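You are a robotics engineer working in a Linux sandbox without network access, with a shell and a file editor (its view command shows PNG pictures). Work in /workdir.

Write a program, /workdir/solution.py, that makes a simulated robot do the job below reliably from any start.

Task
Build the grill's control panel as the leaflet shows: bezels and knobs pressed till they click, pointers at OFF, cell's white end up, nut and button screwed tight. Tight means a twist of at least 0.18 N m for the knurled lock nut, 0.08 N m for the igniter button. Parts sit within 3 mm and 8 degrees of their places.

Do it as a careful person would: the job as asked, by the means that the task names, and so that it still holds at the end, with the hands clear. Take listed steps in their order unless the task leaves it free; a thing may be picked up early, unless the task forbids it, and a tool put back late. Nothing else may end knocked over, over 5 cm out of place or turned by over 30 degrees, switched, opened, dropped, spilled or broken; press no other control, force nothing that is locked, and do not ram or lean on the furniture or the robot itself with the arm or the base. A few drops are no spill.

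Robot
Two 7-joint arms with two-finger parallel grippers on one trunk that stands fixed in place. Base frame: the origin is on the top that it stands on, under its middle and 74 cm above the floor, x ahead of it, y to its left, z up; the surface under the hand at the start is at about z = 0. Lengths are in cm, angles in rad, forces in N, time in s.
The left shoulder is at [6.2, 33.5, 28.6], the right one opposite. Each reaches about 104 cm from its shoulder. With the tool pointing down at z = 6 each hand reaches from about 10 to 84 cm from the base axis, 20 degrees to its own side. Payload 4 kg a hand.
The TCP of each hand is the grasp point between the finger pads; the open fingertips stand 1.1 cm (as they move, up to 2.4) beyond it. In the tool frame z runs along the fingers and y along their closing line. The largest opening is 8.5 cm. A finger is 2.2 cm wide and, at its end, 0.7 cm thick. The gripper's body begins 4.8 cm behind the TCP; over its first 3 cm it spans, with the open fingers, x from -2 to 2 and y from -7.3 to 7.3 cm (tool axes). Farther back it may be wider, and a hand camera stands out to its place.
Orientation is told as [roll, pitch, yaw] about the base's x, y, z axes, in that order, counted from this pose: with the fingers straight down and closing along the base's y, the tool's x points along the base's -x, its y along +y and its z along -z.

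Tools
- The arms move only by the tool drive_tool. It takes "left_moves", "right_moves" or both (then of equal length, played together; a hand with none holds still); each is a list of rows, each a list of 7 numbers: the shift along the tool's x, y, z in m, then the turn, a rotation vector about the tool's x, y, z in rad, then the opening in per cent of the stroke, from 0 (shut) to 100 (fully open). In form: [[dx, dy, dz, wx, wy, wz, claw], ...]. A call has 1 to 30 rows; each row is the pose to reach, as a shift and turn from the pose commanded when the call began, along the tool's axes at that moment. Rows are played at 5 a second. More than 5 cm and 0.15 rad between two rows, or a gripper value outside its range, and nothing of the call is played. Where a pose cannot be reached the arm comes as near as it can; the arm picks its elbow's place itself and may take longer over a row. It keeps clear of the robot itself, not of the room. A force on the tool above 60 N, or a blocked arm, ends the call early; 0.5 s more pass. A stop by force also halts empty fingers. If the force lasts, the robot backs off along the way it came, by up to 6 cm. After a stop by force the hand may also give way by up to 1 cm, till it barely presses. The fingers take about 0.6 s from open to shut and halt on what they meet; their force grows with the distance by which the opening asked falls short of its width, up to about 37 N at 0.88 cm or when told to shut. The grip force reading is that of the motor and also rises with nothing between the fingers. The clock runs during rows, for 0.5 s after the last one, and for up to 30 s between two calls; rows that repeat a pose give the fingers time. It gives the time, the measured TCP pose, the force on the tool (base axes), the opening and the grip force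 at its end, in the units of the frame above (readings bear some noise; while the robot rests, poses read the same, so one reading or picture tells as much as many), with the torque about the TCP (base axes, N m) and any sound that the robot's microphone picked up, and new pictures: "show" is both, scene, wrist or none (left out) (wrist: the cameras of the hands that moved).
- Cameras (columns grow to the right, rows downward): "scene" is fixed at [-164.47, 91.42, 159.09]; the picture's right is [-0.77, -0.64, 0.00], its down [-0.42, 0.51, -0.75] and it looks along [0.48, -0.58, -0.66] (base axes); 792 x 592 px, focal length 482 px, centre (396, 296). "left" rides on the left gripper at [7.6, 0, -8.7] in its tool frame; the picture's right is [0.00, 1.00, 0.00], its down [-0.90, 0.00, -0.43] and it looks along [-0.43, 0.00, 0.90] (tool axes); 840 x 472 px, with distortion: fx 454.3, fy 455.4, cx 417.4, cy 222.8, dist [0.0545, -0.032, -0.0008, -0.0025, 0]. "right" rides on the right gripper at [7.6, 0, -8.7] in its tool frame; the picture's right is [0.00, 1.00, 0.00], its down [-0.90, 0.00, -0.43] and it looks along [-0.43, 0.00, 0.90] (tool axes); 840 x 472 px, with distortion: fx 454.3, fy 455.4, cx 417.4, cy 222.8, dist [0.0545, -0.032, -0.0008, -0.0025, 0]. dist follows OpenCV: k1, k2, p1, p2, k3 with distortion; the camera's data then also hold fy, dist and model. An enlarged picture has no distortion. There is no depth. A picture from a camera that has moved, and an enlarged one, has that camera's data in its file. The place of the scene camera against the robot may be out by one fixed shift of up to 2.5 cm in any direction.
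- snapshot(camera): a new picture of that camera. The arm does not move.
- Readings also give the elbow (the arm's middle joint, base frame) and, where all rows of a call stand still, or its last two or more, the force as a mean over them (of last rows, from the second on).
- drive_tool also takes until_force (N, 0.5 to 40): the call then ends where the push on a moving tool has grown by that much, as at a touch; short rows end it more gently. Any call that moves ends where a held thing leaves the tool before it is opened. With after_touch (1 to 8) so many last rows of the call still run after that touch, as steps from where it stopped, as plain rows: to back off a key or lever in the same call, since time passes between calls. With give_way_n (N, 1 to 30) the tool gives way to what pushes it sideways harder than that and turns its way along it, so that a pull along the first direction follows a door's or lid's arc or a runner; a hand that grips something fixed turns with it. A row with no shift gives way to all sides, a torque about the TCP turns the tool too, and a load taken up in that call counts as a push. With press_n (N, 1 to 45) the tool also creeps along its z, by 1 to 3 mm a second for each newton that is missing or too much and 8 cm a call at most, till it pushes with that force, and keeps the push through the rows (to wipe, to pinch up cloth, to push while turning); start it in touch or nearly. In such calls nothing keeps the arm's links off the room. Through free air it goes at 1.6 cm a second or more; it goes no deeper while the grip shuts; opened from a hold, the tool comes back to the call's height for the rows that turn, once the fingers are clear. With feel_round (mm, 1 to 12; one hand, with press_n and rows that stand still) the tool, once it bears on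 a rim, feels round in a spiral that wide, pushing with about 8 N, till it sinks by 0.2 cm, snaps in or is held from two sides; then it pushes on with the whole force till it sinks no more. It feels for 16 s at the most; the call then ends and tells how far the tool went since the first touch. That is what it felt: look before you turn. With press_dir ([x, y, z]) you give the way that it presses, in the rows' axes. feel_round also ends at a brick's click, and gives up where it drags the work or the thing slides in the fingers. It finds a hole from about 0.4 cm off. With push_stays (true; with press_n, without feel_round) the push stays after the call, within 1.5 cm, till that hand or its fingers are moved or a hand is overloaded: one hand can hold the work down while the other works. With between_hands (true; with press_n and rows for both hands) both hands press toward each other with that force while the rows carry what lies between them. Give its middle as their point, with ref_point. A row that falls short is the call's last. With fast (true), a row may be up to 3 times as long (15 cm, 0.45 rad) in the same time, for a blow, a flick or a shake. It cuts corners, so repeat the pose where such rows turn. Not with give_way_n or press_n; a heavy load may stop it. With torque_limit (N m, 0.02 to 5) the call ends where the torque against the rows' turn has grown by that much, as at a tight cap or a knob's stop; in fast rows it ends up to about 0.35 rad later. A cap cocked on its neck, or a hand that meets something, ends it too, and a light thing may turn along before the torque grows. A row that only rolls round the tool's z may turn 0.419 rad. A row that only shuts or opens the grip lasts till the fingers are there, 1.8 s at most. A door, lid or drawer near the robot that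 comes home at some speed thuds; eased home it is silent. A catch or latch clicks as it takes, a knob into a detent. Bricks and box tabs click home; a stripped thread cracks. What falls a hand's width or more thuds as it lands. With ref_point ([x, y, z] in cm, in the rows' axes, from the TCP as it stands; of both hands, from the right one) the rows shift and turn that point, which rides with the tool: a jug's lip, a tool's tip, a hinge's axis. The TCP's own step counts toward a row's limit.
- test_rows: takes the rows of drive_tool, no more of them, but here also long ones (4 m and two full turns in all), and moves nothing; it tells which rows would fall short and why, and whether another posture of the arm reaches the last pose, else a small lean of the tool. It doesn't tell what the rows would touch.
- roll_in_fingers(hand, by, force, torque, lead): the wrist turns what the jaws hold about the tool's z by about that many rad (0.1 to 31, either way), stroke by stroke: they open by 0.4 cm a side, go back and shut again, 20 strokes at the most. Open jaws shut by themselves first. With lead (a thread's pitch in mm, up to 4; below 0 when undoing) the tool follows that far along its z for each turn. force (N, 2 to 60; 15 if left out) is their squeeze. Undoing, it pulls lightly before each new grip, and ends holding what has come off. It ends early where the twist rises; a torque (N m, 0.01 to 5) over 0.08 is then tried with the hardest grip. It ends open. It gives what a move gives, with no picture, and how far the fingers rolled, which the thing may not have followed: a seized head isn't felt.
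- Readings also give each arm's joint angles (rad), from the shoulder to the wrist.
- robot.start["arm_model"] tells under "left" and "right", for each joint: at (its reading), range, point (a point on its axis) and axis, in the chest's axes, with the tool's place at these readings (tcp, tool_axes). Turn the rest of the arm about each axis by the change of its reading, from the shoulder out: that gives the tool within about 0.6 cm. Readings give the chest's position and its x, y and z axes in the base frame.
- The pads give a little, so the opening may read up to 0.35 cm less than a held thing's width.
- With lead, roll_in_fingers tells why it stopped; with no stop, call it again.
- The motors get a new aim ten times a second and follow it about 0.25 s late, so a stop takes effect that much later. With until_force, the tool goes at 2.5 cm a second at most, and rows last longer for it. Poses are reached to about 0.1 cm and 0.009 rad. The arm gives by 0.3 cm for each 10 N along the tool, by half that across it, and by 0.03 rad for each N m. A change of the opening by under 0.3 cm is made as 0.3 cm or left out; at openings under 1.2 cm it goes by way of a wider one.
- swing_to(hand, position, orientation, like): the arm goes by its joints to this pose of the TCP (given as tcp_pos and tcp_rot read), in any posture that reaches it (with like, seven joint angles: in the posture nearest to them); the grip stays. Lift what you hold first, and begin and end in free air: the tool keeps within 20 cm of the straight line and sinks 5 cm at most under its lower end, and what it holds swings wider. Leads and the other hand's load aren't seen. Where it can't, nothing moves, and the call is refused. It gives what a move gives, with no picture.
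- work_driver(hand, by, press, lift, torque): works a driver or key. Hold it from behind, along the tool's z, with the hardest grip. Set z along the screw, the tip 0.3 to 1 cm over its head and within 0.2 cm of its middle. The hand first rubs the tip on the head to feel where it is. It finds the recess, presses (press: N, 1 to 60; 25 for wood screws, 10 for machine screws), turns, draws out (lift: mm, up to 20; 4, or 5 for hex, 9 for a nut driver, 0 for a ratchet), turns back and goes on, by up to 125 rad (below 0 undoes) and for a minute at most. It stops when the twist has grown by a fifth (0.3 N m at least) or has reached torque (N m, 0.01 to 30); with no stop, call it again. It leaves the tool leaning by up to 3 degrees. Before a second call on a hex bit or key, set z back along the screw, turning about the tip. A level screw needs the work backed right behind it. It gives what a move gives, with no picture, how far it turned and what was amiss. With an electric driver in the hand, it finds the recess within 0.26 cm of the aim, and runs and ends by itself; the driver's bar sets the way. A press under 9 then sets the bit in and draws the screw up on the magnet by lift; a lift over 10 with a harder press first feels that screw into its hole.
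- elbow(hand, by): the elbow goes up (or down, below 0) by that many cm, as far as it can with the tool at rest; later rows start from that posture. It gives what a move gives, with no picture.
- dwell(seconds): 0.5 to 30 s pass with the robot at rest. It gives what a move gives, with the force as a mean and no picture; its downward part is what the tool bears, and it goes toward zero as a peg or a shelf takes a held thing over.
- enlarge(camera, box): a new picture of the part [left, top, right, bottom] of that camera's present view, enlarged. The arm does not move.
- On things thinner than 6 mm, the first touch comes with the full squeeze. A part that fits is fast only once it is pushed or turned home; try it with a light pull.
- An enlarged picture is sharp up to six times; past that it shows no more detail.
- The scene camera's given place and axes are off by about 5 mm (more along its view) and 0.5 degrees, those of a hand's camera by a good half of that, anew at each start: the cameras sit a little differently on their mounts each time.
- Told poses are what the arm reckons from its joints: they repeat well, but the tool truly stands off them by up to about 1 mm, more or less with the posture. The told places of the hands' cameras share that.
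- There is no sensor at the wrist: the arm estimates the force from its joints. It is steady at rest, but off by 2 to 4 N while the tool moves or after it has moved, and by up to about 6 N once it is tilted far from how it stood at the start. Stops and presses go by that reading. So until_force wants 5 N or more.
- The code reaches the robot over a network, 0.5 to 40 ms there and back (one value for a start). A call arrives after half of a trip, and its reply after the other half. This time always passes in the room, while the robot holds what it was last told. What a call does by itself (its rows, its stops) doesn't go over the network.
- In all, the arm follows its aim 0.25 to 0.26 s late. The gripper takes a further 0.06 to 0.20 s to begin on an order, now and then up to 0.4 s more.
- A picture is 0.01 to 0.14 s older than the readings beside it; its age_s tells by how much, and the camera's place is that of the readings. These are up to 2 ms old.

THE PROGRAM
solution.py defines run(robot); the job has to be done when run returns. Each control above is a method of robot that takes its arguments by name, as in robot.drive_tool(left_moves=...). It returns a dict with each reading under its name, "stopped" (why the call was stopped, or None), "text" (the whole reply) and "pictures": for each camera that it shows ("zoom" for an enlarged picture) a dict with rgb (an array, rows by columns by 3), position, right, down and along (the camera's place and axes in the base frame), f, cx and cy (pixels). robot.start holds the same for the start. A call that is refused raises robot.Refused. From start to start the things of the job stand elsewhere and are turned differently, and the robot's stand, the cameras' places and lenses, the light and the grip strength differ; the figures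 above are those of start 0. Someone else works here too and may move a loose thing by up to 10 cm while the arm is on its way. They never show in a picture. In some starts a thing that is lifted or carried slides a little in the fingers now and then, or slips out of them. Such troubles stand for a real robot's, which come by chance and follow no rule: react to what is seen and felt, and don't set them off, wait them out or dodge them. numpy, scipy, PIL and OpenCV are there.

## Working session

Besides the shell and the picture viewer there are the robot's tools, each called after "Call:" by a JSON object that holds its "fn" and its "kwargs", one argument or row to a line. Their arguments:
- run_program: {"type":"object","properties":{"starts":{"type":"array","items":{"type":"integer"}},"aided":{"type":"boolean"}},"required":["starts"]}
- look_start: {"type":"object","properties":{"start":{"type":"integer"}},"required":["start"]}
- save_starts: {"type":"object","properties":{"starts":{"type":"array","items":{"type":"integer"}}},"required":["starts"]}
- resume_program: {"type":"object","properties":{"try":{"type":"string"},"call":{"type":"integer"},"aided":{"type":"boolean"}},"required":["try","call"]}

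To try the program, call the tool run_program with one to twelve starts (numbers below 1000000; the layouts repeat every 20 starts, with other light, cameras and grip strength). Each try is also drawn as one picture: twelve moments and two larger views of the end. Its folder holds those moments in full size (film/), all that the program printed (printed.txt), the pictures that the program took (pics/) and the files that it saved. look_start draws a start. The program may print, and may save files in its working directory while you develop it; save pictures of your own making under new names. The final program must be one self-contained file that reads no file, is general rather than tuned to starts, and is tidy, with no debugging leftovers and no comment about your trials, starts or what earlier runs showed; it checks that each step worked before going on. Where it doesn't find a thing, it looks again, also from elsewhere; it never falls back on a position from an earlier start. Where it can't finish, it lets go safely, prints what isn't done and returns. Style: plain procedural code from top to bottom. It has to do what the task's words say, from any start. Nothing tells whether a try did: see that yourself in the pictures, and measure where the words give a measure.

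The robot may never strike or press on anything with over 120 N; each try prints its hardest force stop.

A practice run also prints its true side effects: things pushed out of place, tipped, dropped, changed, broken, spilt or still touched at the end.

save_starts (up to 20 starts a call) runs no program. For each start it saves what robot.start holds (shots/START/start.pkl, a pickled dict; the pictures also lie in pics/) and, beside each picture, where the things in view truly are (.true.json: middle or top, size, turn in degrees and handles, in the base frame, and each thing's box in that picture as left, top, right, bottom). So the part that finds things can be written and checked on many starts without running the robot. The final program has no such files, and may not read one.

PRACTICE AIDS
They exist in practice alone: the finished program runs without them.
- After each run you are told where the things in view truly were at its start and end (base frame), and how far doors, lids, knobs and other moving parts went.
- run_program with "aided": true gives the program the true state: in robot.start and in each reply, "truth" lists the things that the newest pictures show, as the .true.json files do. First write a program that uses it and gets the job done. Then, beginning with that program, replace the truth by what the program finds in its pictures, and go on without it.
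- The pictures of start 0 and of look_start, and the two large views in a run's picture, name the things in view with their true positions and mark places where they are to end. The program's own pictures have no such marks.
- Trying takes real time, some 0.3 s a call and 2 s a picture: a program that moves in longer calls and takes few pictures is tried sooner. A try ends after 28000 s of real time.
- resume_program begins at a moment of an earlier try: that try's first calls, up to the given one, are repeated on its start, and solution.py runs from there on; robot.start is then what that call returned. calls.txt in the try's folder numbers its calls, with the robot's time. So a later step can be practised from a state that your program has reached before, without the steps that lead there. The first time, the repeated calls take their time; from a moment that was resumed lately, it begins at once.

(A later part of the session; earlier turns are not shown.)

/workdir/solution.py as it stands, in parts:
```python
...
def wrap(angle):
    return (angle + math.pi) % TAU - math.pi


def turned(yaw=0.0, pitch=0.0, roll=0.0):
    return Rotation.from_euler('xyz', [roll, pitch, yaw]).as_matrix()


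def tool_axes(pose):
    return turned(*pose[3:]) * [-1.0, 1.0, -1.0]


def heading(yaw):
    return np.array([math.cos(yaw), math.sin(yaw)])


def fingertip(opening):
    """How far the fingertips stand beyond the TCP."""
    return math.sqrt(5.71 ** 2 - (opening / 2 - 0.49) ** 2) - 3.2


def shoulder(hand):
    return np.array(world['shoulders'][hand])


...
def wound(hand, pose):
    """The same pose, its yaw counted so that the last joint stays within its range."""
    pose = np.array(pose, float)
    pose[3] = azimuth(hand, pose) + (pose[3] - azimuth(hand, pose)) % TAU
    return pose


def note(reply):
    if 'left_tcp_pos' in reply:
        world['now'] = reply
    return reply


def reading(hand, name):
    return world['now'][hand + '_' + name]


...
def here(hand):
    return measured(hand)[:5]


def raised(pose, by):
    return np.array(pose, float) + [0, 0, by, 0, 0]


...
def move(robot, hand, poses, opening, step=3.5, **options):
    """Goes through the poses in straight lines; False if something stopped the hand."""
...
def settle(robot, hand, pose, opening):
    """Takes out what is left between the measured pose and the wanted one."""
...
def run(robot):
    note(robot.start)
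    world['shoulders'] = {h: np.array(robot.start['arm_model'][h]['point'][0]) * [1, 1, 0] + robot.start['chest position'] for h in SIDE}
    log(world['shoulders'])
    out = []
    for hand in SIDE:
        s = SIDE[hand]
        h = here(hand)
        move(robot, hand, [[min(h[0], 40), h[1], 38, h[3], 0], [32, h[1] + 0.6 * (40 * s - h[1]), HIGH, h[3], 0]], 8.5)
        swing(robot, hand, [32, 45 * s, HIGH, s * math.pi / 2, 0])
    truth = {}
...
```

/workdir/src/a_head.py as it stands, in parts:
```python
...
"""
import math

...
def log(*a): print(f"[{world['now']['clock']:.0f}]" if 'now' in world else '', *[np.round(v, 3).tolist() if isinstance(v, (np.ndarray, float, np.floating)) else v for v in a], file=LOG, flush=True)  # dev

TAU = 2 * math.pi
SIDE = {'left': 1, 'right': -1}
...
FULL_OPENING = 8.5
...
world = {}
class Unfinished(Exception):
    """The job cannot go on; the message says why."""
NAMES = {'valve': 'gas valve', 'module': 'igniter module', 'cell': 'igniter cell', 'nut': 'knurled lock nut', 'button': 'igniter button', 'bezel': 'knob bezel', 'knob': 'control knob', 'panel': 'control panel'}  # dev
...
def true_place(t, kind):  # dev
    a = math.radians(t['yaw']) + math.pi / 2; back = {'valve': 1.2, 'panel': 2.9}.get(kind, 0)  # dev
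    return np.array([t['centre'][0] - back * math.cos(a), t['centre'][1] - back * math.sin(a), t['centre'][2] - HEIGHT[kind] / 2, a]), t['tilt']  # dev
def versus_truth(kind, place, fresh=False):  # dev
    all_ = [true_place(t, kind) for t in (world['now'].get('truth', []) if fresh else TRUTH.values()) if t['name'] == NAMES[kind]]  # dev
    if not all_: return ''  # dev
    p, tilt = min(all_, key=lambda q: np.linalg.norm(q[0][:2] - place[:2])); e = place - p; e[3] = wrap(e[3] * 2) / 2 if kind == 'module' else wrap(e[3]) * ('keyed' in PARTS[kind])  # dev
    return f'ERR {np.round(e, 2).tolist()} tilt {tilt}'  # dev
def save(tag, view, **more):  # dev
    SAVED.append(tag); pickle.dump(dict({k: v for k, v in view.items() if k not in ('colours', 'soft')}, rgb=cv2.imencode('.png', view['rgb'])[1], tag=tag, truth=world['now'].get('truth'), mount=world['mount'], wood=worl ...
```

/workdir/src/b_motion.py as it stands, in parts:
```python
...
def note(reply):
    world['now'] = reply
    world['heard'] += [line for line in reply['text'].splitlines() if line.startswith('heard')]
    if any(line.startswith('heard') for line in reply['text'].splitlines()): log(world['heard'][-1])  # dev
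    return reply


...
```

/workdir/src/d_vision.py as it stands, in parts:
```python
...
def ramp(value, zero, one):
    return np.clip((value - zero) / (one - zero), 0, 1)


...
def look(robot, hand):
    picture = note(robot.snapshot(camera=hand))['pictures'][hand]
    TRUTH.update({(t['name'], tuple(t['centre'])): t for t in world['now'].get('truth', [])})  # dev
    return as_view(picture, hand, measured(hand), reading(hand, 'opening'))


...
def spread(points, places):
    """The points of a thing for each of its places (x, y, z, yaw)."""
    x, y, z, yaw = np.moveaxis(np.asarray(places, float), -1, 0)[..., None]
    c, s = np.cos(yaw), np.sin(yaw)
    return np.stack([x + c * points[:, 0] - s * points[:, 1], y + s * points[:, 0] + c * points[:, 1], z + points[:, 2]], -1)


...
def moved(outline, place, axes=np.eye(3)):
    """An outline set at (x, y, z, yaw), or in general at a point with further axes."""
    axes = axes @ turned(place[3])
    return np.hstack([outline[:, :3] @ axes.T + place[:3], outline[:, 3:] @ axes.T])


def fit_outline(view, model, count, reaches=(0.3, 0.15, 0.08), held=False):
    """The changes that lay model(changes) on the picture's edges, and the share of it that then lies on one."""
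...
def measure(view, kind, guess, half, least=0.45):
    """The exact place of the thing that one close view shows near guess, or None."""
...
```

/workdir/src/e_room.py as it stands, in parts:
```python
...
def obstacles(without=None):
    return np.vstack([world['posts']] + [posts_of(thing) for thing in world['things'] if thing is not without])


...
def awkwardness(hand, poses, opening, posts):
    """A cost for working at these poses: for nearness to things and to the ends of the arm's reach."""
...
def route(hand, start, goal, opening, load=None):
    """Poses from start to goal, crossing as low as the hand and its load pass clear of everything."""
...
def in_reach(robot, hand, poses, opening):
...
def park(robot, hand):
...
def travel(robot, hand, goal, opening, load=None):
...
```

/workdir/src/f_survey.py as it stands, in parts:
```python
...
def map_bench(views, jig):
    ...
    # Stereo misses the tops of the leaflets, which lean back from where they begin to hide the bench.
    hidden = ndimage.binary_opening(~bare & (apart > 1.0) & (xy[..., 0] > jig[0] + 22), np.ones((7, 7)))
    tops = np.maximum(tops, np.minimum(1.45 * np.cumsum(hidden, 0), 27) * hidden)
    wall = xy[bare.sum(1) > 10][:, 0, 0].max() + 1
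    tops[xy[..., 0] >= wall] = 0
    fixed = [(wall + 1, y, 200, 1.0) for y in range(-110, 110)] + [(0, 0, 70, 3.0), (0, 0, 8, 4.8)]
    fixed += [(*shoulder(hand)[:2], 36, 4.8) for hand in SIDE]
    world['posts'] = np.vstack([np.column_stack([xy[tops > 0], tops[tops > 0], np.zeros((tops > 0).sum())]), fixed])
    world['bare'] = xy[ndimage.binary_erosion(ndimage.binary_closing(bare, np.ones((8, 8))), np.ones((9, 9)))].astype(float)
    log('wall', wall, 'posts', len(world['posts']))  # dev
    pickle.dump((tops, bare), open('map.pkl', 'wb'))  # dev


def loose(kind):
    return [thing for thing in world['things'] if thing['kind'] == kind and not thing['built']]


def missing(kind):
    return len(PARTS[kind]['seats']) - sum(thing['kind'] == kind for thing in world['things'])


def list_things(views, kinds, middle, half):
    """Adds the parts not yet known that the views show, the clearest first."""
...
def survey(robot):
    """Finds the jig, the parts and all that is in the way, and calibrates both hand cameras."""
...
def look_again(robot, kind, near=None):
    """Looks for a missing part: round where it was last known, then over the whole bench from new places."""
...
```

```bash
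cd /workdir; cat > src/g_work.py <<'EOF'


# ---------------------------------------------------------------- planning a grasp

YAWS = np.arange(24) * TAU / 24
TILTS = (0.3, -0.3, 0.5, -0.5, 0.75, -0.75)
HOVER = 9.0


def backed(pose, by):
    return np.array([*(pose[:3] - by * tool_axes(pose)[:, 2]), *pose[3:]])


def grasp_pose(place, grip, yaw, pitch):
    width, height, x = grip
    tip = spread(np.array([[x, 0, height + 1.1 * abs(math.sin(pitch))]]), place)[0]
    tip[:2] -= math.sin(pitch) * heading(yaw)
    return backed(np.array([*tip, yaw, pitch]), fingertip(width))


def load_of(thing, grip, yaw, pitch):
    """How a thing sits in the hand: its foot in the tool's frame, the pitch that holds it upright, its turn."""
    pose = grasp_pose(thing['place'], grip, yaw, pitch)
    return dict(thing=thing, width=grip[0], at=tool_axes(pose).T @ (thing['place'][:3] - pose[:3]), pitch=pitch,
                turn=thing['place'][3] - yaw)


def holding_pose(load, point, yaw):
    """The pose at which the load stands upright on this point."""
    pose = np.array([*point[:3], yaw, load['pitch']], float)
    pose[:3] -= tool_axes(pose) @ load['at']
    return pose


def seat_place(hand, kind, seat):
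    jig = world['jig'][hand]
    return np.array([*spread(np.array([[*seat, PARTS[kind]['z']]]), jig)[0], jig[3]])


def seat_poses(hand, load, seat):
    """The poses that hold the load in its seat, each with its cost, best first."""
    kind = load['thing']['kind']
    place, posts = seat_place(hand, kind, seat), obstacles(load['thing'])
    yaws = place[3] + (np.array(PARTS[kind]['keyed']) - load['turn'] if 'keyed' in PARTS[kind] else YAWS)
    poses = [holding_pose(load, place, yaw) for yaw in yaws]
    costs = [awkwardness(hand, [pose, raised(pose, HOVER)], load['width'] + 0.9, posts) for pose in poses]
    return [(costs[k], poses[k]) for k in np.argsort(costs) if costs[k] < math.inf]


def spare_poses(hand, load, builder):
    """Poses that set the load on free bench where the building hand gets at it easily, best first."""
    spots, posts = world['bare'][::3], obstacles(load['thing'])
    room = (cdist(spots, posts[:, :2]) - posts[:, 3] - 0.4 * np.minimum(posts[:, 2], 22)).min(1)
    costs = 8 * ramp(room, 7, 1) + 0.03 * np.linalg.norm(spots - load['thing']['place'][:2], axis=1)
    for arm in (hand, builder):
        costs += 0.3 * np.maximum(np.abs(np.linalg.norm(spots - shoulder(arm)[:2], axis=1) - 43) - 9, 0)
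    options = []
    for k in np.argsort(costs)[:200:25]:
        for yaw in YAWS[::2]:
            pose = holding_pose(load, [*spots[k], 0], yaw)
            options.append((costs[k] + awkwardness(hand, [pose, backed(pose, HOVER)], load['width'] + 0.9, posts), pose))
    return sorted((option for option in options if option[0] < math.inf), key=lambda option: option[0])


def grasp_options(kind, seat):
    """Ways to take a part of this kind, best first. With a builder named, it is only moved to where that hand gets it."""
    part, options = PARTS[kind], []
    for thing in loose(kind):
        posts, place = obstacles(thing), thing['place']
        faces = place[3] + np.array(part['faces']) if 'faces' in part else YAWS
        at_seat = {hand: [min([cost for cost, _ in seat_poses(hand, load_of(thing, part['grip'], yaw, 0), seat)] + [math.inf])
                          for yaw in (faces if 'keyed' in part else faces[:1])] for hand in SIDE}
        builder = min(SIDE, key=lambda hand: min(at_seat[hand]))
        grips = [(part['grip'], faces, 0)] + ([(part['handle'], YAWS, 2)] if 'handle' in part else [])
        for hand, (grip, yaws, extra), pitch in itertools.product(SIDE, grips, (0, *TILTS)):
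            for yaw, seat_cost in zip(yaws, itertools.cycle(at_seat[hand])):
                pose = grasp_pose(place, grip, yaw, pitch)
                cost = awkwardness(hand, [pose, backed(pose, HOVER)], grip[0] + 1.6, posts)
                cost += 0.7 * (hand != world['working']) + 3 * thing['failures']
                cost += 4 * sum(hand == other and np.abs(pose - tried).max() < 0.6 for other, tried in world['tried'])
                option = dict(thing=thing, hand=hand, grip=grip, yaw=yaw, pitch=pitch)
                if not extra and not pitch:
                    options.append(dict(option, cost=cost + seat_cost, builder=None))
                if kind != 'panel' or not pitch:
                    options.append(dict(option, cost=cost + min(at_seat[builder]) + 5 + extra + 3 * abs(pitch), builder=builder))
    return sorted((option for option in options if option['cost'] < math.inf), key=lambda option: option['cost'])


def choose(robot, kind, seat):
    """The best way to take a part that the arm can follow from the grasp to the seat."""
    for option in grasp_options(kind, seat)[:80]:
        thing, hand, grip, yaw, pitch = (option[name] for name in ('thing', 'hand', 'grip', 'yaw', 'pitch'))
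        use(robot, hand)
        pose, load = wound(hand, grasp_pose(thing['place'], grip, yaw, pitch)), load_of(thing, grip, yaw, pitch)
        hover = backed(pose, HOVER)
        way = route(hand, here(hand), hover, grip[0] + 1.6) + [pose, hover]
        if in_reach(robot, hand, way, grip[0] + 1.6):
            ends = spare_poses(hand, load, option['builder']) if option['builder'] else seat_poses(hand, load, seat)
            for _, end in ends[:6]:
                end = wound(hand, end)
                if in_reach(robot, hand, [hover] + route(hand, hover, backed(end, HOVER), grip[0], load)[::3] + [end], grip[0]):
                    log('choose', kind, seat, hand, 'at', thing['place'], 'yaw', yaw, 'pitch', pitch, 'w', grip[0], 'cost', option['cost'], 'relay' if option['builder'] else '', 'end', end)  # dev
                    return dict(option, end=end)
    return None


# ---------------------------------------------------------------- taking and putting down

def holds(hand, load):
    return abs(reading(hand, 'opening') - load['width']) < min(0.4, 0.5 * load['width'])


def stand_still(robot, hand, opening, rows=2, **options):
    """Works the fingers, or presses, where the hand is."""
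    world['opening'][hand] = opening
    return note(robot.drive_tool(**{hand + '_moves': [[0, 0, 0, 0, 0, 0, min(100, 100 * opening / FULL_OPENING)]] * rows}, **options))


def let_go(robot, hand, width):
    stand_still(robot, hand, width + 0.9)
    move(robot, hand, [backed(here(hand), HOVER)], width + 0.9)


def forget(thing):
    world['things'] = [other for other in world['things'] if other is not thing]
    world['lost'][thing['kind']] = thing['place']


def sight(robot, hand, thing):
    """Measures a loose thing in a fresh picture. False if it is not where it was thought to be."""
    view = look(robot, hand)
    place = measure(view, thing['kind'], thing['place'], 2.1)
    save('sight_' + thing['kind'], view, kind=thing['kind'], guess=thing['place'], place=place)  # dev
    log('  sight', thing['kind'], place, view.get('last'), place is not None and versus_truth(thing['kind'], place, True))  # dev
    if place is None:
        forget(thing)
        world['false'].append((thing['kind'], thing['place'][:2]))
        list_things([view], [thing['kind']], thing['place'] * [1, 1, 0, 0], 13)
        return False
    shift, thing['place'] = np.linalg.norm(place[:2] - thing['place'][:2]), place
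    return shift < 1.5


def take(robot, plan):
    """Grips the thing after a last look at it, and lifts it. Gives the load, or None."""
    thing, hand, grip, yaw, pitch = (plan[name] for name in ('thing', 'hand', 'grip', 'yaw', 'pitch'))
    opening, turn = grip[0] + 1.6, yaw - thing['place'][3]
    world['tried'].append((hand, grasp_pose(thing['place'], grip, yaw, pitch)))
    if thing['kind'] == 'panel':
        across = [raised(grasp_pose(thing['place'], (0, 0, ROW_X), thing['place'][3] + side, 0), 21) for side in (0, math.pi)]
        across = min(across, key=lambda pose: awkwardness(hand, [pose], FULL_OPENING, obstacles()))
        if not (travel(robot, hand, across, FULL_OPENING) and sight(robot, hand, thing)):
            return None
    if not travel(robot, hand, backed(grasp_pose(thing['place'], grip, yaw, pitch), HOVER), opening):
        return None
    if thing['kind'] != 'panel' and not sight(robot, hand, thing):
        return None
    if 'faces' in PARTS[thing['kind']]:
        yaw = thing['place'][3] + turn + (math.pi if abs(wrap(thing['place'][3] + turn - yaw)) > 2 else 0)
    pose = grasp_pose(thing['place'], grip, here(hand)[3] + wrap(yaw - here(hand)[3]), pitch)
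    move(robot, hand, [backed(pose, HOVER - 1)], opening)
    if move(robot, hand, [pose], opening, step=0.8, until_force=8) and settle(robot, hand, pose, opening):
        if thing['kind'] == 'panel': save('low_panel', look(robot, hand), kind='panel', place=thing['place'])  # dev
        stand_still(robot, hand, 0)
        load = load_of(thing, grip, yaw, pitch)
        log('  grip', reading(hand, 'opening'), reading(hand, 'grip_force'), here(hand) - pose, reading(hand, 'wrist_force'))  # dev
        if holds(hand, load):
            move(robot, hand, [backed(pose, 1), backed(pose, HOVER + 2 * (thing['kind'] == 'panel'))], 0, step=2.5)
            return load
    thing['failures'] += 1
    let_go(robot, hand, opening - 0.9)
    return None


def as_held(view, load):
    """The load as the picture shows it to sit in the fingers, or None."""
    kind, axes = load['thing']['kind'], tool_axes(view['tool'])

    def changed(changes):
        return dict(load, at=turned(0, changes[3]) @ load['at'] + changes[:3], pitch=load['pitch'] - changes[3],
                    turn=load['turn'] + changes[4])

    def model(changes):
        held = changed(changes)
        return moved(OUTLINES[kind], np.array([*(view['tool'][:3] + axes @ held['at']), held['turn']]),
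                     axes @ tool_axes([0, 0, 0, 0, held['pitch']]).T)

    changes, share = fit_outline(view, model, 5, held=True)
    t = [true_place(t, kind) for t in world['now'].get('truth', []) if t['name'] == NAMES[kind]]  # dev
    if t: t = min(t, key=lambda q: np.linalg.norm(q[0][:3] - view['tool'][:3])); log('  truly held', axes.T @ (t[0][:3] - view['tool'][:3]) - load['at'], 'turn', wrap(t[0][3] - view['tool'][3] - load['turn']), 'tilt', t[1])  # dev
    log('  as held', changes, share, 'opening', view['opening'])  # dev
    save('held_' + kind, view, kind=kind, load={k: v for k, v in load.items() if k != 'thing'}, jig=world['jig'])  # dev
    return load


def set_aside(robot, hand, load, end):
    """Stands the load on the bench at the planned pose."""
    point = end[:3] + tool_axes(end) @ load['at']
    if travel(robot, hand, backed(end, HOVER), 0, load) and holds(hand, load):
        load = as_held(look(robot, hand), load) or load
        pose = holding_pose(load, point, here(hand)[3])
        move(robot, hand, [raised(pose, 1)], 0, step=1.5, until_force=10)
        move(robot, hand, [raised(pose, -0.3)], 0, step=0.2, until_force=6)
        log('  set aside', here(hand) - pose)  # dev
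        load['thing']['place'] = np.array([*point[:2], 0, pose[3] + load['turn']])
        let_go(robot, hand, load['width'])


# ---------------------------------------------------------------- building in

TIGHT = {'nut': 0.26, 'button': 0.14}


def seat_seen(view, kind, place):
    """The seat's place as the picture shows it, or as it was known where the picture leaves doubt."""
    if PARTS[kind]['target']:
        outline = OUTLINES[PARTS[kind]['target']]
        changes, share = fit_outline(view, lambda c: moved(outline, place * [1, 1, 0, 1] + [*c, 0, 0]), 2)
        log('  seat seen', changes, share)  # dev
    return place


def lower_in(robot, hand, load, place, yaw):
    """Lowers the load into its seat, feeling for it if it stands on the rim. True once it is down."""
    part, pose = PARTS[load['thing']['kind']], holding_pose(load, place, yaw)
    above = raised(pose, part['entry'] + 0.5)
    move(robot, hand, [[*pose[:2], here(hand)[2], *pose[3:]]], 0)
    if not move(robot, hand, [above], 0, step=1.5, until_force=10):
        return False
    settle(robot, hand, above, 0)
    move(robot, hand, [raised(pose, -0.2)], 0, step=0.25, until_force=6)
    log('  lowered', here(hand) - pose, reading(hand, 'wrist_force'))  # dev
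    for options in ({}, {'feel_round': 4}):
        if here(hand)[2] - pose[2] > part['rest'] and holds(hand, load):
            stand_still(robot, hand, 0, rows=8, press_n=10, **options)
            log('  pressed', options, here(hand) - pose, reading(hand, 'wrist_force'), world['now']['text'][-200:] if options else '')  # dev
    return here(hand)[2] - pose[2] < part['rest'] and holds(hand, load)


def screw_tight(robot, hand, kind):
    stand_still(robot, hand, 0, rows=6, press_n=6)
    rolled = 0.0
    for _ in range(5):
        reply = note(robot.roll_in_fingers(hand=hand, by=20, lead=2, torque=TIGHT[kind]))
        rolled += reply['fingers rolled']
        log('  rolled', reply['fingers rolled'], reply['stopped'], here(hand))  # dev
        if reply['stopped']:
            return 'twist' in reply['stopped']
    return False


def click_home(robot, hand, load):
    """Presses a bezel or knob till it clicks: first in the grip, then on its top."""
    kind, heard, pose = load['thing']['kind'], len(world['heard']), here(hand)
    for force in (14, 22):
        if len(world['heard']) == heard:
            stand_still(robot, hand, 0, rows=6, press_n=force)
            log('  press', force, here(hand) - pose)  # dev
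    if len(world['heard']) == heard:
        top, opening = (3.2, 0) if kind == 'knob' else (1.3, 4.4)
        top = pose[2] + (tool_axes(pose) @ load['at'])[2] + top + fingertip(opening)
        stand_still(robot, hand, load['width'] + 0.9)
        move(robot, hand, [[*pose[:2], top + 2.5, pose[3], 0]], load['width'] + 0.9, step=5)
        settle(robot, hand, np.array([*pose[:2], top + 1.5, pose[3], 0]), world['opening'][hand])
        stand_still(robot, hand, opening)
        move(robot, hand, [[*pose[:2], top - 0.8, pose[3], 0]], opening, step=0.25, until_force=6)
        log('  on top', here(hand)[2] - top)  # dev
        for force in (30, 38, 45):
            if len(world['heard']) == heard:
                stand_still(robot, hand, opening, rows=8, press_n=force)
                log('  press top', force, here(hand)[2] - top)  # dev
        move(robot, hand, [raised(here(hand), 4)], opening, step=4.5)
    return len(world['heard']) > heard


def build_in(robot, hand, load, seat, end):
    """Carries the load to its seat and makes it fast there. True if it is."""
    thing, kind = load['thing'], load['thing']['kind']
    part, place = PARTS[kind], seat_place(hand, kind, seat)
    hover = raised(end, 6)
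    if part['target']:
        hover = np.array([*(end[:2] + 3 * heading(end[3])), OUTLINES[part['target']][:, 2].max() + 11, *end[3:]])
    if not (travel(robot, hand, hover, 0, load) and holds(hand, load)):
        return False
    view = look(robot, hand)
    load = as_held(view, load) or load
    place = seat_seen(view, kind, place)
    yaw = here(hand)[3]
    if 'keyed' in part:
        yaw += min((wrap(place[3] + turn - load['turn'] - yaw) for turn in part['keyed']), key=abs)
    if not lower_in(robot, hand, load, place, yaw):
        move(robot, hand, [raised(here(hand), HOVER)], 0)
        return False
    done = True
    if kind in TIGHT:
        done = screw_tight(robot, hand, kind)
    elif kind in ('bezel', 'knob'):
        done = click_home(robot, hand, load)
    let_go(robot, hand, max(load['width'], reading(hand, 'opening') - 0.9))
    thing['place'], thing['built'] = place, done
    move(robot, hand, [wound(hand, hover)], FULL_OPENING); view = look(robot, hand); save('built_' + kind, view, kind=kind, place=place)  # dev
    log('  built', kind, done, versus_truth(kind, place, True))  # dev
    return done


def fill(robot, kind, seat):
    """Builds one part of this kind into this seat."""
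    for _ in range(10):
        if missing(kind) and (not loose(kind) or kind in world['lost']):
            look_again(robot, kind, world['lost'].pop(kind, None))
        if not loose(kind):
            world['false'] = []
            continue
        plan = choose(robot, kind, seat)
        if plan is None:
            raise Unfinished('no hand gets at a ' + kind)
        hand, load = plan['hand'], take(robot, plan)
        if load is None:
            continue
        if plan['builder']:
            set_aside(robot, hand, load, plan['end'])
        elif build_in(robot, hand, load, seat, plan['end']):
            return
        if world['opening'][hand] == 0:
            log('  TROUBLE', holds(hand, load), here(hand), [t for t in world['now'].get('truth', [])][:0])  # dev
            if holds(hand, load):
                set_aside(robot, hand, load, spare_poses(hand, load, hand)[0][1])
            else:
                load['thing']['place'] = np.array([*here(hand)[:2], 0, 0])
                forget(load['thing'])
                move(robot, hand, [raised(here(hand), max(0, 22 - here(hand)[2]))], FULL_OPENING); save('dropped_' + kind, look(robot, hand), kind=kind); log('  truth', [(t['centre'], t['yaw'], t['tilt']) for t in world['now'].get('truth', []) if t['name'] == NAMES[kind]])  # dev
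    raise Unfinished('a ' + kind + ' would not go in')


def run(robot):
    world.update(heard=[], wood={}, jig={}, working=None, things=[], false=[], lost={}, tried=[],
                 mount={hand: np.zeros(6) for hand in SIDE}, opening={hand: FULL_OPENING for hand in SIDE})
    note(robot.start)
    world['shoulders'] = {hand: np.array(robot.start['arm_model'][hand]['point'][0]) * [1, 1, 0] + robot.start['chest position']
                          for hand in SIDE}
    steps = [(kind, seat) for kind, part in PARTS.items() for seat in part['seats']]
    try:
        survey(robot)
        while steps:
            fill(robot, *steps[0])
            steps.pop(0)
    except (Unfinished, robot.Refused) as why:
        print('Stopped:', why)
        print('Not done:', ', '.join(kind for kind, _ in steps))
    if world['working']:
        park(robot, world['working'])
    log('END', len(steps), 'left')  # dev
EOF
sed -i 's/^import math$/import itertools\nimport math/' src/a_head.py
cat > build.py <<'EOF'
import sys, glob, ast
text = ''.join(open(f).read() for f in sorted(glob.glob('/workdir/src/[a-z]_*.py')))
if '--final' in sys.argv:
    text = ''.join(l for l in text.splitlines(True) if not l.rstrip().endswith('# dev'))
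    import re; text = re.sub(r'\n{4,}', '\n\n\n', text)
ast.parse(text)
open('/workdir/solution.py', 'w').write(text)
print(len(text.splitlines()), 'lines')
EOF
python3 - <<'EOF'
import re
p='/workdir/src/f_survey.py'; s=open(p).read()
s=s.replace("world['bare'] = xy[ndimage.binary_erosion(ndimage.binary_closing(bare, np.ones((8, 8))), np.ones((9, 9)))].astype(float)",
"bench = ndimage.binary_closing(bare | (apart < 1.0), np.ones((8, 8)))\n    world['bare'] = xy[ndimage.binary_erosion(bench, np.ones((9, 9)))].astype(float)")
open(p,'w').write(s)
import pickle
st=pickle.load(open('/workdir/shots/0/start.pkl','rb'))
print(st.keys()); print(st['arm_model']['left']['point'][:2], st['chest position'], st['text'][:100])
EOF
python3 build.py; python3 -m pyflakes solution.py 2>&1 | head
```

```text
dict_keys(['stopped', 'text', 'clock', 'left_tcp_pos', 'left_tcp_rot', 'left_wrist_force', 'left_wrist_torque', 'left_opening', 'left_grip_force', 'left_joint angles', 'left_elbow', 'right_tcp_pos', 'right_tcp_rot', 'right_wrist_force', 'right_wrist_torque', 'right_opening', 'right_grip_force', 'right_joint angles', 'right_elbow', 'chest position', 'chest axes', 'pictures', 'arm_model'])
[[6.0, 33.0, -12.83], [6.23, 33.49, 0.0]] [-0.01, -0.02, 28.55] clock: 0.0
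left_tcp_pos: [48.98, 39.21, 29.28]
left_tcp_rot: [0.002, 0.0, 0.0]
left_wrist_force: [0.
1175 lines
python3.13: No module named pyflakes
```

Call:
{"fn": "run_program", "kwargs": {
  "starts": [0,3,5],
  "aided": true
}}

```text
start 0: the program crashed; ended at 26 s after 6 calls; force stops 0; side effects: none; picture: runs/017_start0/film.png
truly, at the start (base frame, cm): control panel middle [44.8, 14.2, 1.7], turned -91.0 degrees; gas valve middle [34.7, 51.9, 3.2], turned 19.0 degrees; gas valve middle [50.4, 48.1, 3.2], turned -5.0 degrees; gas valve middle [18.3, 10.2, 3.2], turned -55.0 degrees; igniter module middle [45.6, 60.6, 3.7], turned -57.0 degrees; igniter cell middle [32.1, 46.3, 2.5], turned -71.0 degrees; knob bezel middle [12.5, -13.5, 0.7], turned 109.0 degrees; control knob middle [13.0, -26.5, 1.6], turned -4.0 degrees; knob bezel middle [33.2, -17.0, 0.7], turned -22.0 degrees; control knob middle [23.3, -31.9, 1.6], turned -48.0 degrees; knob bezel middle [47.4, -16.0, 0.7], turned 174.0 degrees; control knob middle [37.1, -25.6, 1.6], turned 62.0 degrees; knob bezel middle [65.5, -10.8, 0.7], turned 107.0 degrees; control knob middle [54.6, -24.3, 1.6], turned 93.0 degrees; knurled lock nut middle [61.3, 47.4, 0.5], turned 168.0 degrees; igniter button middle [58.4, 53.8, 1.3], turned 147.0 degrees
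truly, at the end (base frame, cm): control panel middle [44.8, 14.2, 1.7], turned -91.0 degrees; gas valve middle [34.7, 51.9, 3.2], turned 19.0 degrees; gas valve middle [50.4, 48.1, 3.2], turned -5.0 degrees; gas valve middle [18.3, 10.2, 3.2], turned -55.0 degrees; igniter module middle [45.6, 60.6, 3.7], turned -57.0 degrees; igniter cell middle [32.1, 46.3, 2.5], turned -71.0 degrees; knob bezel middle [12.5, -13.5, 0.7], turned 109.0 degrees; control knob middle [13.0, -26.5, 1.6], turned -4.0 degrees; knob bezel middle [33.2, -17.0, 0.7], turned -22.0 degrees; control knob middle [23.3, -31.9, 1.6], turned -48.0 degrees; knob bezel middle [47.4, -16.0, 0.7], turned 174.0 degrees; knob bezel middle [65.5, -10.8, 0.7], turned 107.0 degrees; control knob middle [54.6, -24.3, 1.6], turned 93.0 degrees; knurled lock nut middle [61.3, 47.4, 0.5], turned 168.0 degrees; igniter button middle [58.4, 53.8, 1.3], turned 147.0 degrees; kebab skewer middle [25.1, 67.1, 9.1], turned -90.0 degrees
Traceback (most recent call last):
  File "solution.py", line 1166, in run
    survey(robot)
    ~~~~~~^^^^^^^
  File "solution.py", line 790, in survey
    views[hand] = views.get(hand, []) + look_from(robot, hand, [pose + [shift, 0, 0, 0, 0] for pose in stations(hand)])
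                                        ~~~~~~~~~^^^^^^^^^^^^^^^^^^^^^^^^^^^^^^^^^^^^^^^^^^^^^^^^^^^^^^^^^^^^^^^^^^^^^^
  File "solution.py", line 670, in look_from
    views.append(look(robot, hand))
                 ~~~~^^^^^^^^^^^^^
  File "solution.py", line 361, in look
    return as_view(picture, hand, measured(hand), reading(hand, 'opening'))
                                  ~~~~~~~~^^^^^^
  File "solution.py", line 105, in measured
    roll, pitch, yaw = reading(hand, 'tcp_rot')
                       ~~~~~~~^^^^^^^^^^^^^^^^^
  File "solution.py", line 100, in reading
    return world['now'][hand + '_' + name]
           ~~~~~~~~~~~~^^^^^^^^^^^^^^^^^^^
KeyError: 'left_tcp_rot'

start 3: the program crashed; ended at 18 s after 6 calls; force stops 0; side effects: none; picture: runs/017_start3/film.png
truly, at the start (base frame, cm): control panel middle [44.7, -6.0, 1.7], turned -88.0 degrees; gas valve middle [18.5, -16.1, 3.2], turned 108.0 degrees; gas valve middle [13.9, 12.6, 3.2], turned -54.0 degrees; gas valve middle [42.5, 24.6, 3.2], turned 66.0 degrees; gas valve middle [15.3, 4.8, 3.2], turned 111.0 degrees; igniter module middle [51.3, 25.6, 3.7], turned 87.0 degrees; igniter cell middle [55.1, 38.8, 2.5], turned -119.0 degrees; knob bezel middle [32.1, -40.8, 0.7], turned -61.0 degrees; knob bezel middle [44.3, -36.8, 0.7], turned -87.0 degrees; control knob middle [42.1, -52.1, 1.6], turned -106.0 degrees; knob bezel middle [64.8, -36.7, 0.7], turned 25.0 degrees; control knob middle [50.9, -47.4, 1.6], turned -57.0 degrees; knurled lock nut middle [57.8, 26.8, 0.5], turned 165.0 degrees; igniter button middle [38.0, 40.9, 1.3], turned 174.0 degrees; leaflet middle [63.9, -5.8, 13.3], turned -88.0 degrees; kebab skewer middle [30.1, 47.1,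 9.1], turned -90.0 degrees
truly, at the end (base frame, cm): control panel middle [44.7, -6.0, 1.7], turned -88.0 degrees; gas valve middle [18.5, -16.1, 3.2], turned 108.0 degrees; gas valve middle [13.9, 12.6, 3.2], turned -54.0 degrees; gas valve middle [42.5, 24.6, 3.2], turned 66.0 degrees; gas valve middle [15.3, 4.8, 3.2], turned 111.0 degrees; igniter module middle [51.3, 25.6, 3.7], turned 87.0 degrees; igniter cell middle [55.1, 38.8, 2.5], turned -119.0 degrees; control knob middle [14.6, -44.6, 1.6], turned -149.0 degrees; knob bezel middle [32.1, -40.8, 0.7], turned -61.0 degrees; control knob middle [29.1, -52.5, 1.6], turned -125.0 degrees; knob bezel middle [44.3, -36.8, 0.7], turned -87.0 degrees; control knob middle [42.1, -52.1, 1.6], turned -106.0 degrees; knob bezel middle [64.8, -36.7, 0.7], turned 25.0 degrees; control knob middle [50.9, -47.4, 1.6], turned -57.0 degrees; knurled lock nut middle [57.8, 26.8, 0.5], turned 165.0 degrees; igniter button middle [38.0, 40.9, 1.3], turned 174.0 degrees
Traceback (most recent call last):
  File "solution.py", line 1166, in run
    survey(robot)
    ~~~~~~^^^^^^^
  File "solution.py", line 790, in survey
    views[hand] = views.get(hand, []) + look_from(robot, hand, [pose + [shift, 0, 0, 0, 0] for pose in stations(hand)])
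                                        ~~~~~~~~~^^^^^^^^^^^^^^^^^^^^^^^^^^^^^^^^^^^^^^^^^^^^^^^^^^^^^^^^^^^^^^^^^^^^^^
  File "solution.py", line 670, in look_from
    views.append(look(robot, hand))
                 ~~~~^^^^^^^^^^^^^
  File "solution.py", line 361, in look
    return as_view(picture, hand, measured(hand), reading(hand, 'opening'))
                                  ~~~~~~~~^^^^^^
  File "solution.py", line 105, in measured
    roll, pitch, yaw = reading(hand, 'tcp_rot')
                       ~~~~~~~^^^^^^^^^^^^^^^^^
  File "solution.py", line 100, in reading
    return world['now'][hand + '_' + name]
           ~~~~~~~~~~~~^^^^^^^^^^^^^^^^^^^
KeyError: 'left_tcp_rot'

start 5: the program crashed; ended at 16 s after 6 calls; force stops 0; side effects: none; picture: runs/017_start5/film.png
truly, at the start (base frame, cm): control panel middle [45.4, 5.0, 1.7], turned -88.0 degrees; gas valve middle [11.2, 45.7, 3.2], turned 14.0 degrees; gas valve middle [29.7, 36.3, 3.2], turned -156.0 degrees; gas valve middle [17.7, 39.3, 3.2], turned 167.0 degrees; gas valve middle [7.7, 19.1, 3.2], turned -45.0 degrees; igniter module middle [15.1, 14.6, 3.7], turned 169.0 degrees; igniter cell middle [26.6, 41.9, 2.5], turned 66.0 degrees; knob bezel middle [5.7, -16.6, 0.7], turned -118.0 degrees; control knob middle [22.2, -38.5, 1.6], turned 61.0 degrees; control knob middle [35.3, -35.9, 1.6], turned -28.0 degrees; knob bezel middle [42.8, -26.4, 0.7], turned 165.0 degrees; control knob middle [36.7, -43.7, 1.6], turned 54.0 degrees; knob bezel middle [59.5, -27.3, 0.7], turned -88.0 degrees; control knob middle [55.2, -45.3, 1.6], turned 86.0 degrees; knurled lock nut middle [58.8, 33.0, 0.5], turned 49.0 degrees; igniter button middle [57.1, 51.5,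 1.3], turned -27.0 degrees
truly, at the end (base frame, cm): control panel middle [45.4, 5.0, 1.7], turned -88.0 degrees; gas valve middle [11.2, 45.7, 3.2], turned 14.0 degrees; gas valve middle [29.7, 36.3, 3.2], turned -156.0 degrees; gas valve middle [17.7, 39.3, 3.2], turned 167.0 degrees; gas valve middle [7.7, 19.1, 3.2], turned -45.0 degrees; igniter module middle [15.1, 14.6, 3.7], turned 169.0 degrees; igniter cell middle [26.6, 41.9, 2.5], turned 66.0 degrees; knob bezel middle [5.7, -16.6, 0.7], turned -118.0 degrees; control knob middle [22.2, -38.5, 1.6], turned 61.0 degrees; control knob middle [35.3, -35.9, 1.6], turned -28.0 degrees; knob bezel middle [42.8, -26.4, 0.7], turned 165.0 degrees; control knob middle [36.7, -43.7, 1.6], turned 54.0 degrees; knob bezel middle [59.5, -27.3, 0.7], turned -88.0 degrees; control knob middle [55.2, -45.3, 1.6], turned 86.0 degrees; knurled lock nut middle [58.8, 33.0, 0.5], turned 49.0 degrees; igniter button middle [57.1, 51.5, 1.3], turned -27.0 degrees
Traceback (most recent call last):
  File "solution.py", line 1166, in run
    survey(robot)
    ~~~~~~^^^^^^^
  File "solution.py", line 790, in survey
    views[hand] = views.get(hand, []) + look_from(robot, hand, [pose + [shift, 0, 0, 0, 0] for pose in stations(hand)])
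                                        ~~~~~~~~~^^^^^^^^^^^^^^^^^^^^^^^^^^^^^^^^^^^^^^^^^^^^^^^^^^^^^^^^^^^^^^^^^^^^^^
  File "solution.py", line 670, in look_from
    views.append(look(robot, hand))
                 ~~~~^^^^^^^^^^^^^
  File "solution.py", line 361, in look
    return as_view(picture, hand, measured(hand), reading(hand, 'opening'))
                                  ~~~~~~~~^^^^^^
  File "solution.py", line 105, in measured
    roll, pitch, yaw = reading(hand, 'tcp_rot')
                       ~~~~~~~^^^^^^^^^^^^^^^^^
  File "solution.py", line 100, in reading
    return world['now'][hand + '_' + name]
           ~~~~~~~~~~~~^^^^^^^^^^^^^^^^^^^
KeyError: 'left_tcp_rot'
```

```bash
cd /workdir; python3 - <<'EOF'
p='/workdir/src/b_motion.py'; s=open(p).read()
s=s.replace("    world['now'] = reply\n","    world['now'].update(reply)\n")
open(p,'w').write(s)
p='/workdir/src/g_work.py'; s=open(p).read()
s=s.replace("world.update(heard=[],","world.update(now={}, heard=[],")
s=s.replace("    if world['working']:\n        park(robot, world['working'])\n    log('END'","    except Exception: import traceback; log(traceback.format_exc()); print('CRASH')  # dev\n    if world['working']:\n        park(robot, world['working'])\n    log('END'")
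open(p,'w').write(s)
EOF
python3 build.py
```

```text
1176 lines
```

Call:
{"fn": "run_program", "kwargs": {
  "starts": [0],
  "aided": true
}}

```text
start 0: the program ran to its end; ended at 1410 s after 845 calls; force stops 0; side effects: none; picture: runs/018_start0/film.png
truly, at the start (base frame, cm): control panel middle [44.8, 14.2, 1.7], turned -91.0 degrees; gas valve middle [34.7, 51.9, 3.2], turned 19.0 degrees; gas valve middle [50.4, 48.1, 3.2], turned -5.0 degrees; gas valve middle [18.3, 10.2, 3.2], turned -55.0 degrees; igniter module middle [45.6, 60.6, 3.7], turned -57.0 degrees; igniter cell middle [32.1, 46.3, 2.5], turned -71.0 degrees; knob bezel middle [12.5, -13.5, 0.7], turned 109.0 degrees; control knob middle [13.0, -26.5, 1.6], turned -4.0 degrees; knob bezel middle [33.2, -17.0, 0.7], turned -22.0 degrees; control knob middle [23.3, -31.9, 1.6], turned -48.0 degrees; knob bezel middle [47.4, -16.0, 0.7], turned 174.0 degrees; control knob middle [37.1, -25.6, 1.6], turned 62.0 degrees; knob bezel middle [65.5, -10.8, 0.7], turned 107.0 degrees; control knob middle [54.6, -24.3, 1.6], turned 93.0 degrees; knurled lock nut middle [61.3, 47.4, 0.5], turned 168.0 degrees; igniter button middle [58.4, 53.8, 1.3], turned 147.0 degrees
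truly, at the end (base frame, cm): control panel middle [30.1, 14.0, 6.5], turned -90.0 degrees; igniter module middle [27.1, 14.0, 4.9], turned -91.0 degrees; knob bezel middle [30.1, 32.5, 6.6], turned -86.0 degrees; control knob middle [30.0, -4.6, 8.4], turned -89.0 degrees; knob bezel middle [30.1, 22.5, 6.6], turned -53.0 degrees; control knob middle [30.0, 5.5, 8.4], turned -94.0 degrees; knob bezel middle [30.1, 5.5, 6.6], turned -51.0 degrees; knob bezel middle [30.1, -4.5, 6.6], turned -134.0 degrees; control knob middle [30.0, 32.4, 8.4], turned -92.0 degrees; knurled lock nut middle [27.1, 14.0, 6.8], turned 158.0 degrees; igniter button middle [27.1, 14.0, 8.9], turned -73.0 degrees; kebab skewer middle [25.1, 67.1, 9.1], turned -90.0 degrees; kebab skewer middle [25.1, 71.4, 9.1], turned -90.0 degrees; kebab skewer middle [30.1, 67.1, 9.1], turned -90.0 degrees; kebab skewer middle [25.1, 76.1, 9.1], turned -90.0 degrees; kebab skewer middle [30.1, 71.6, 9.1], turned -90.0 degrees
```

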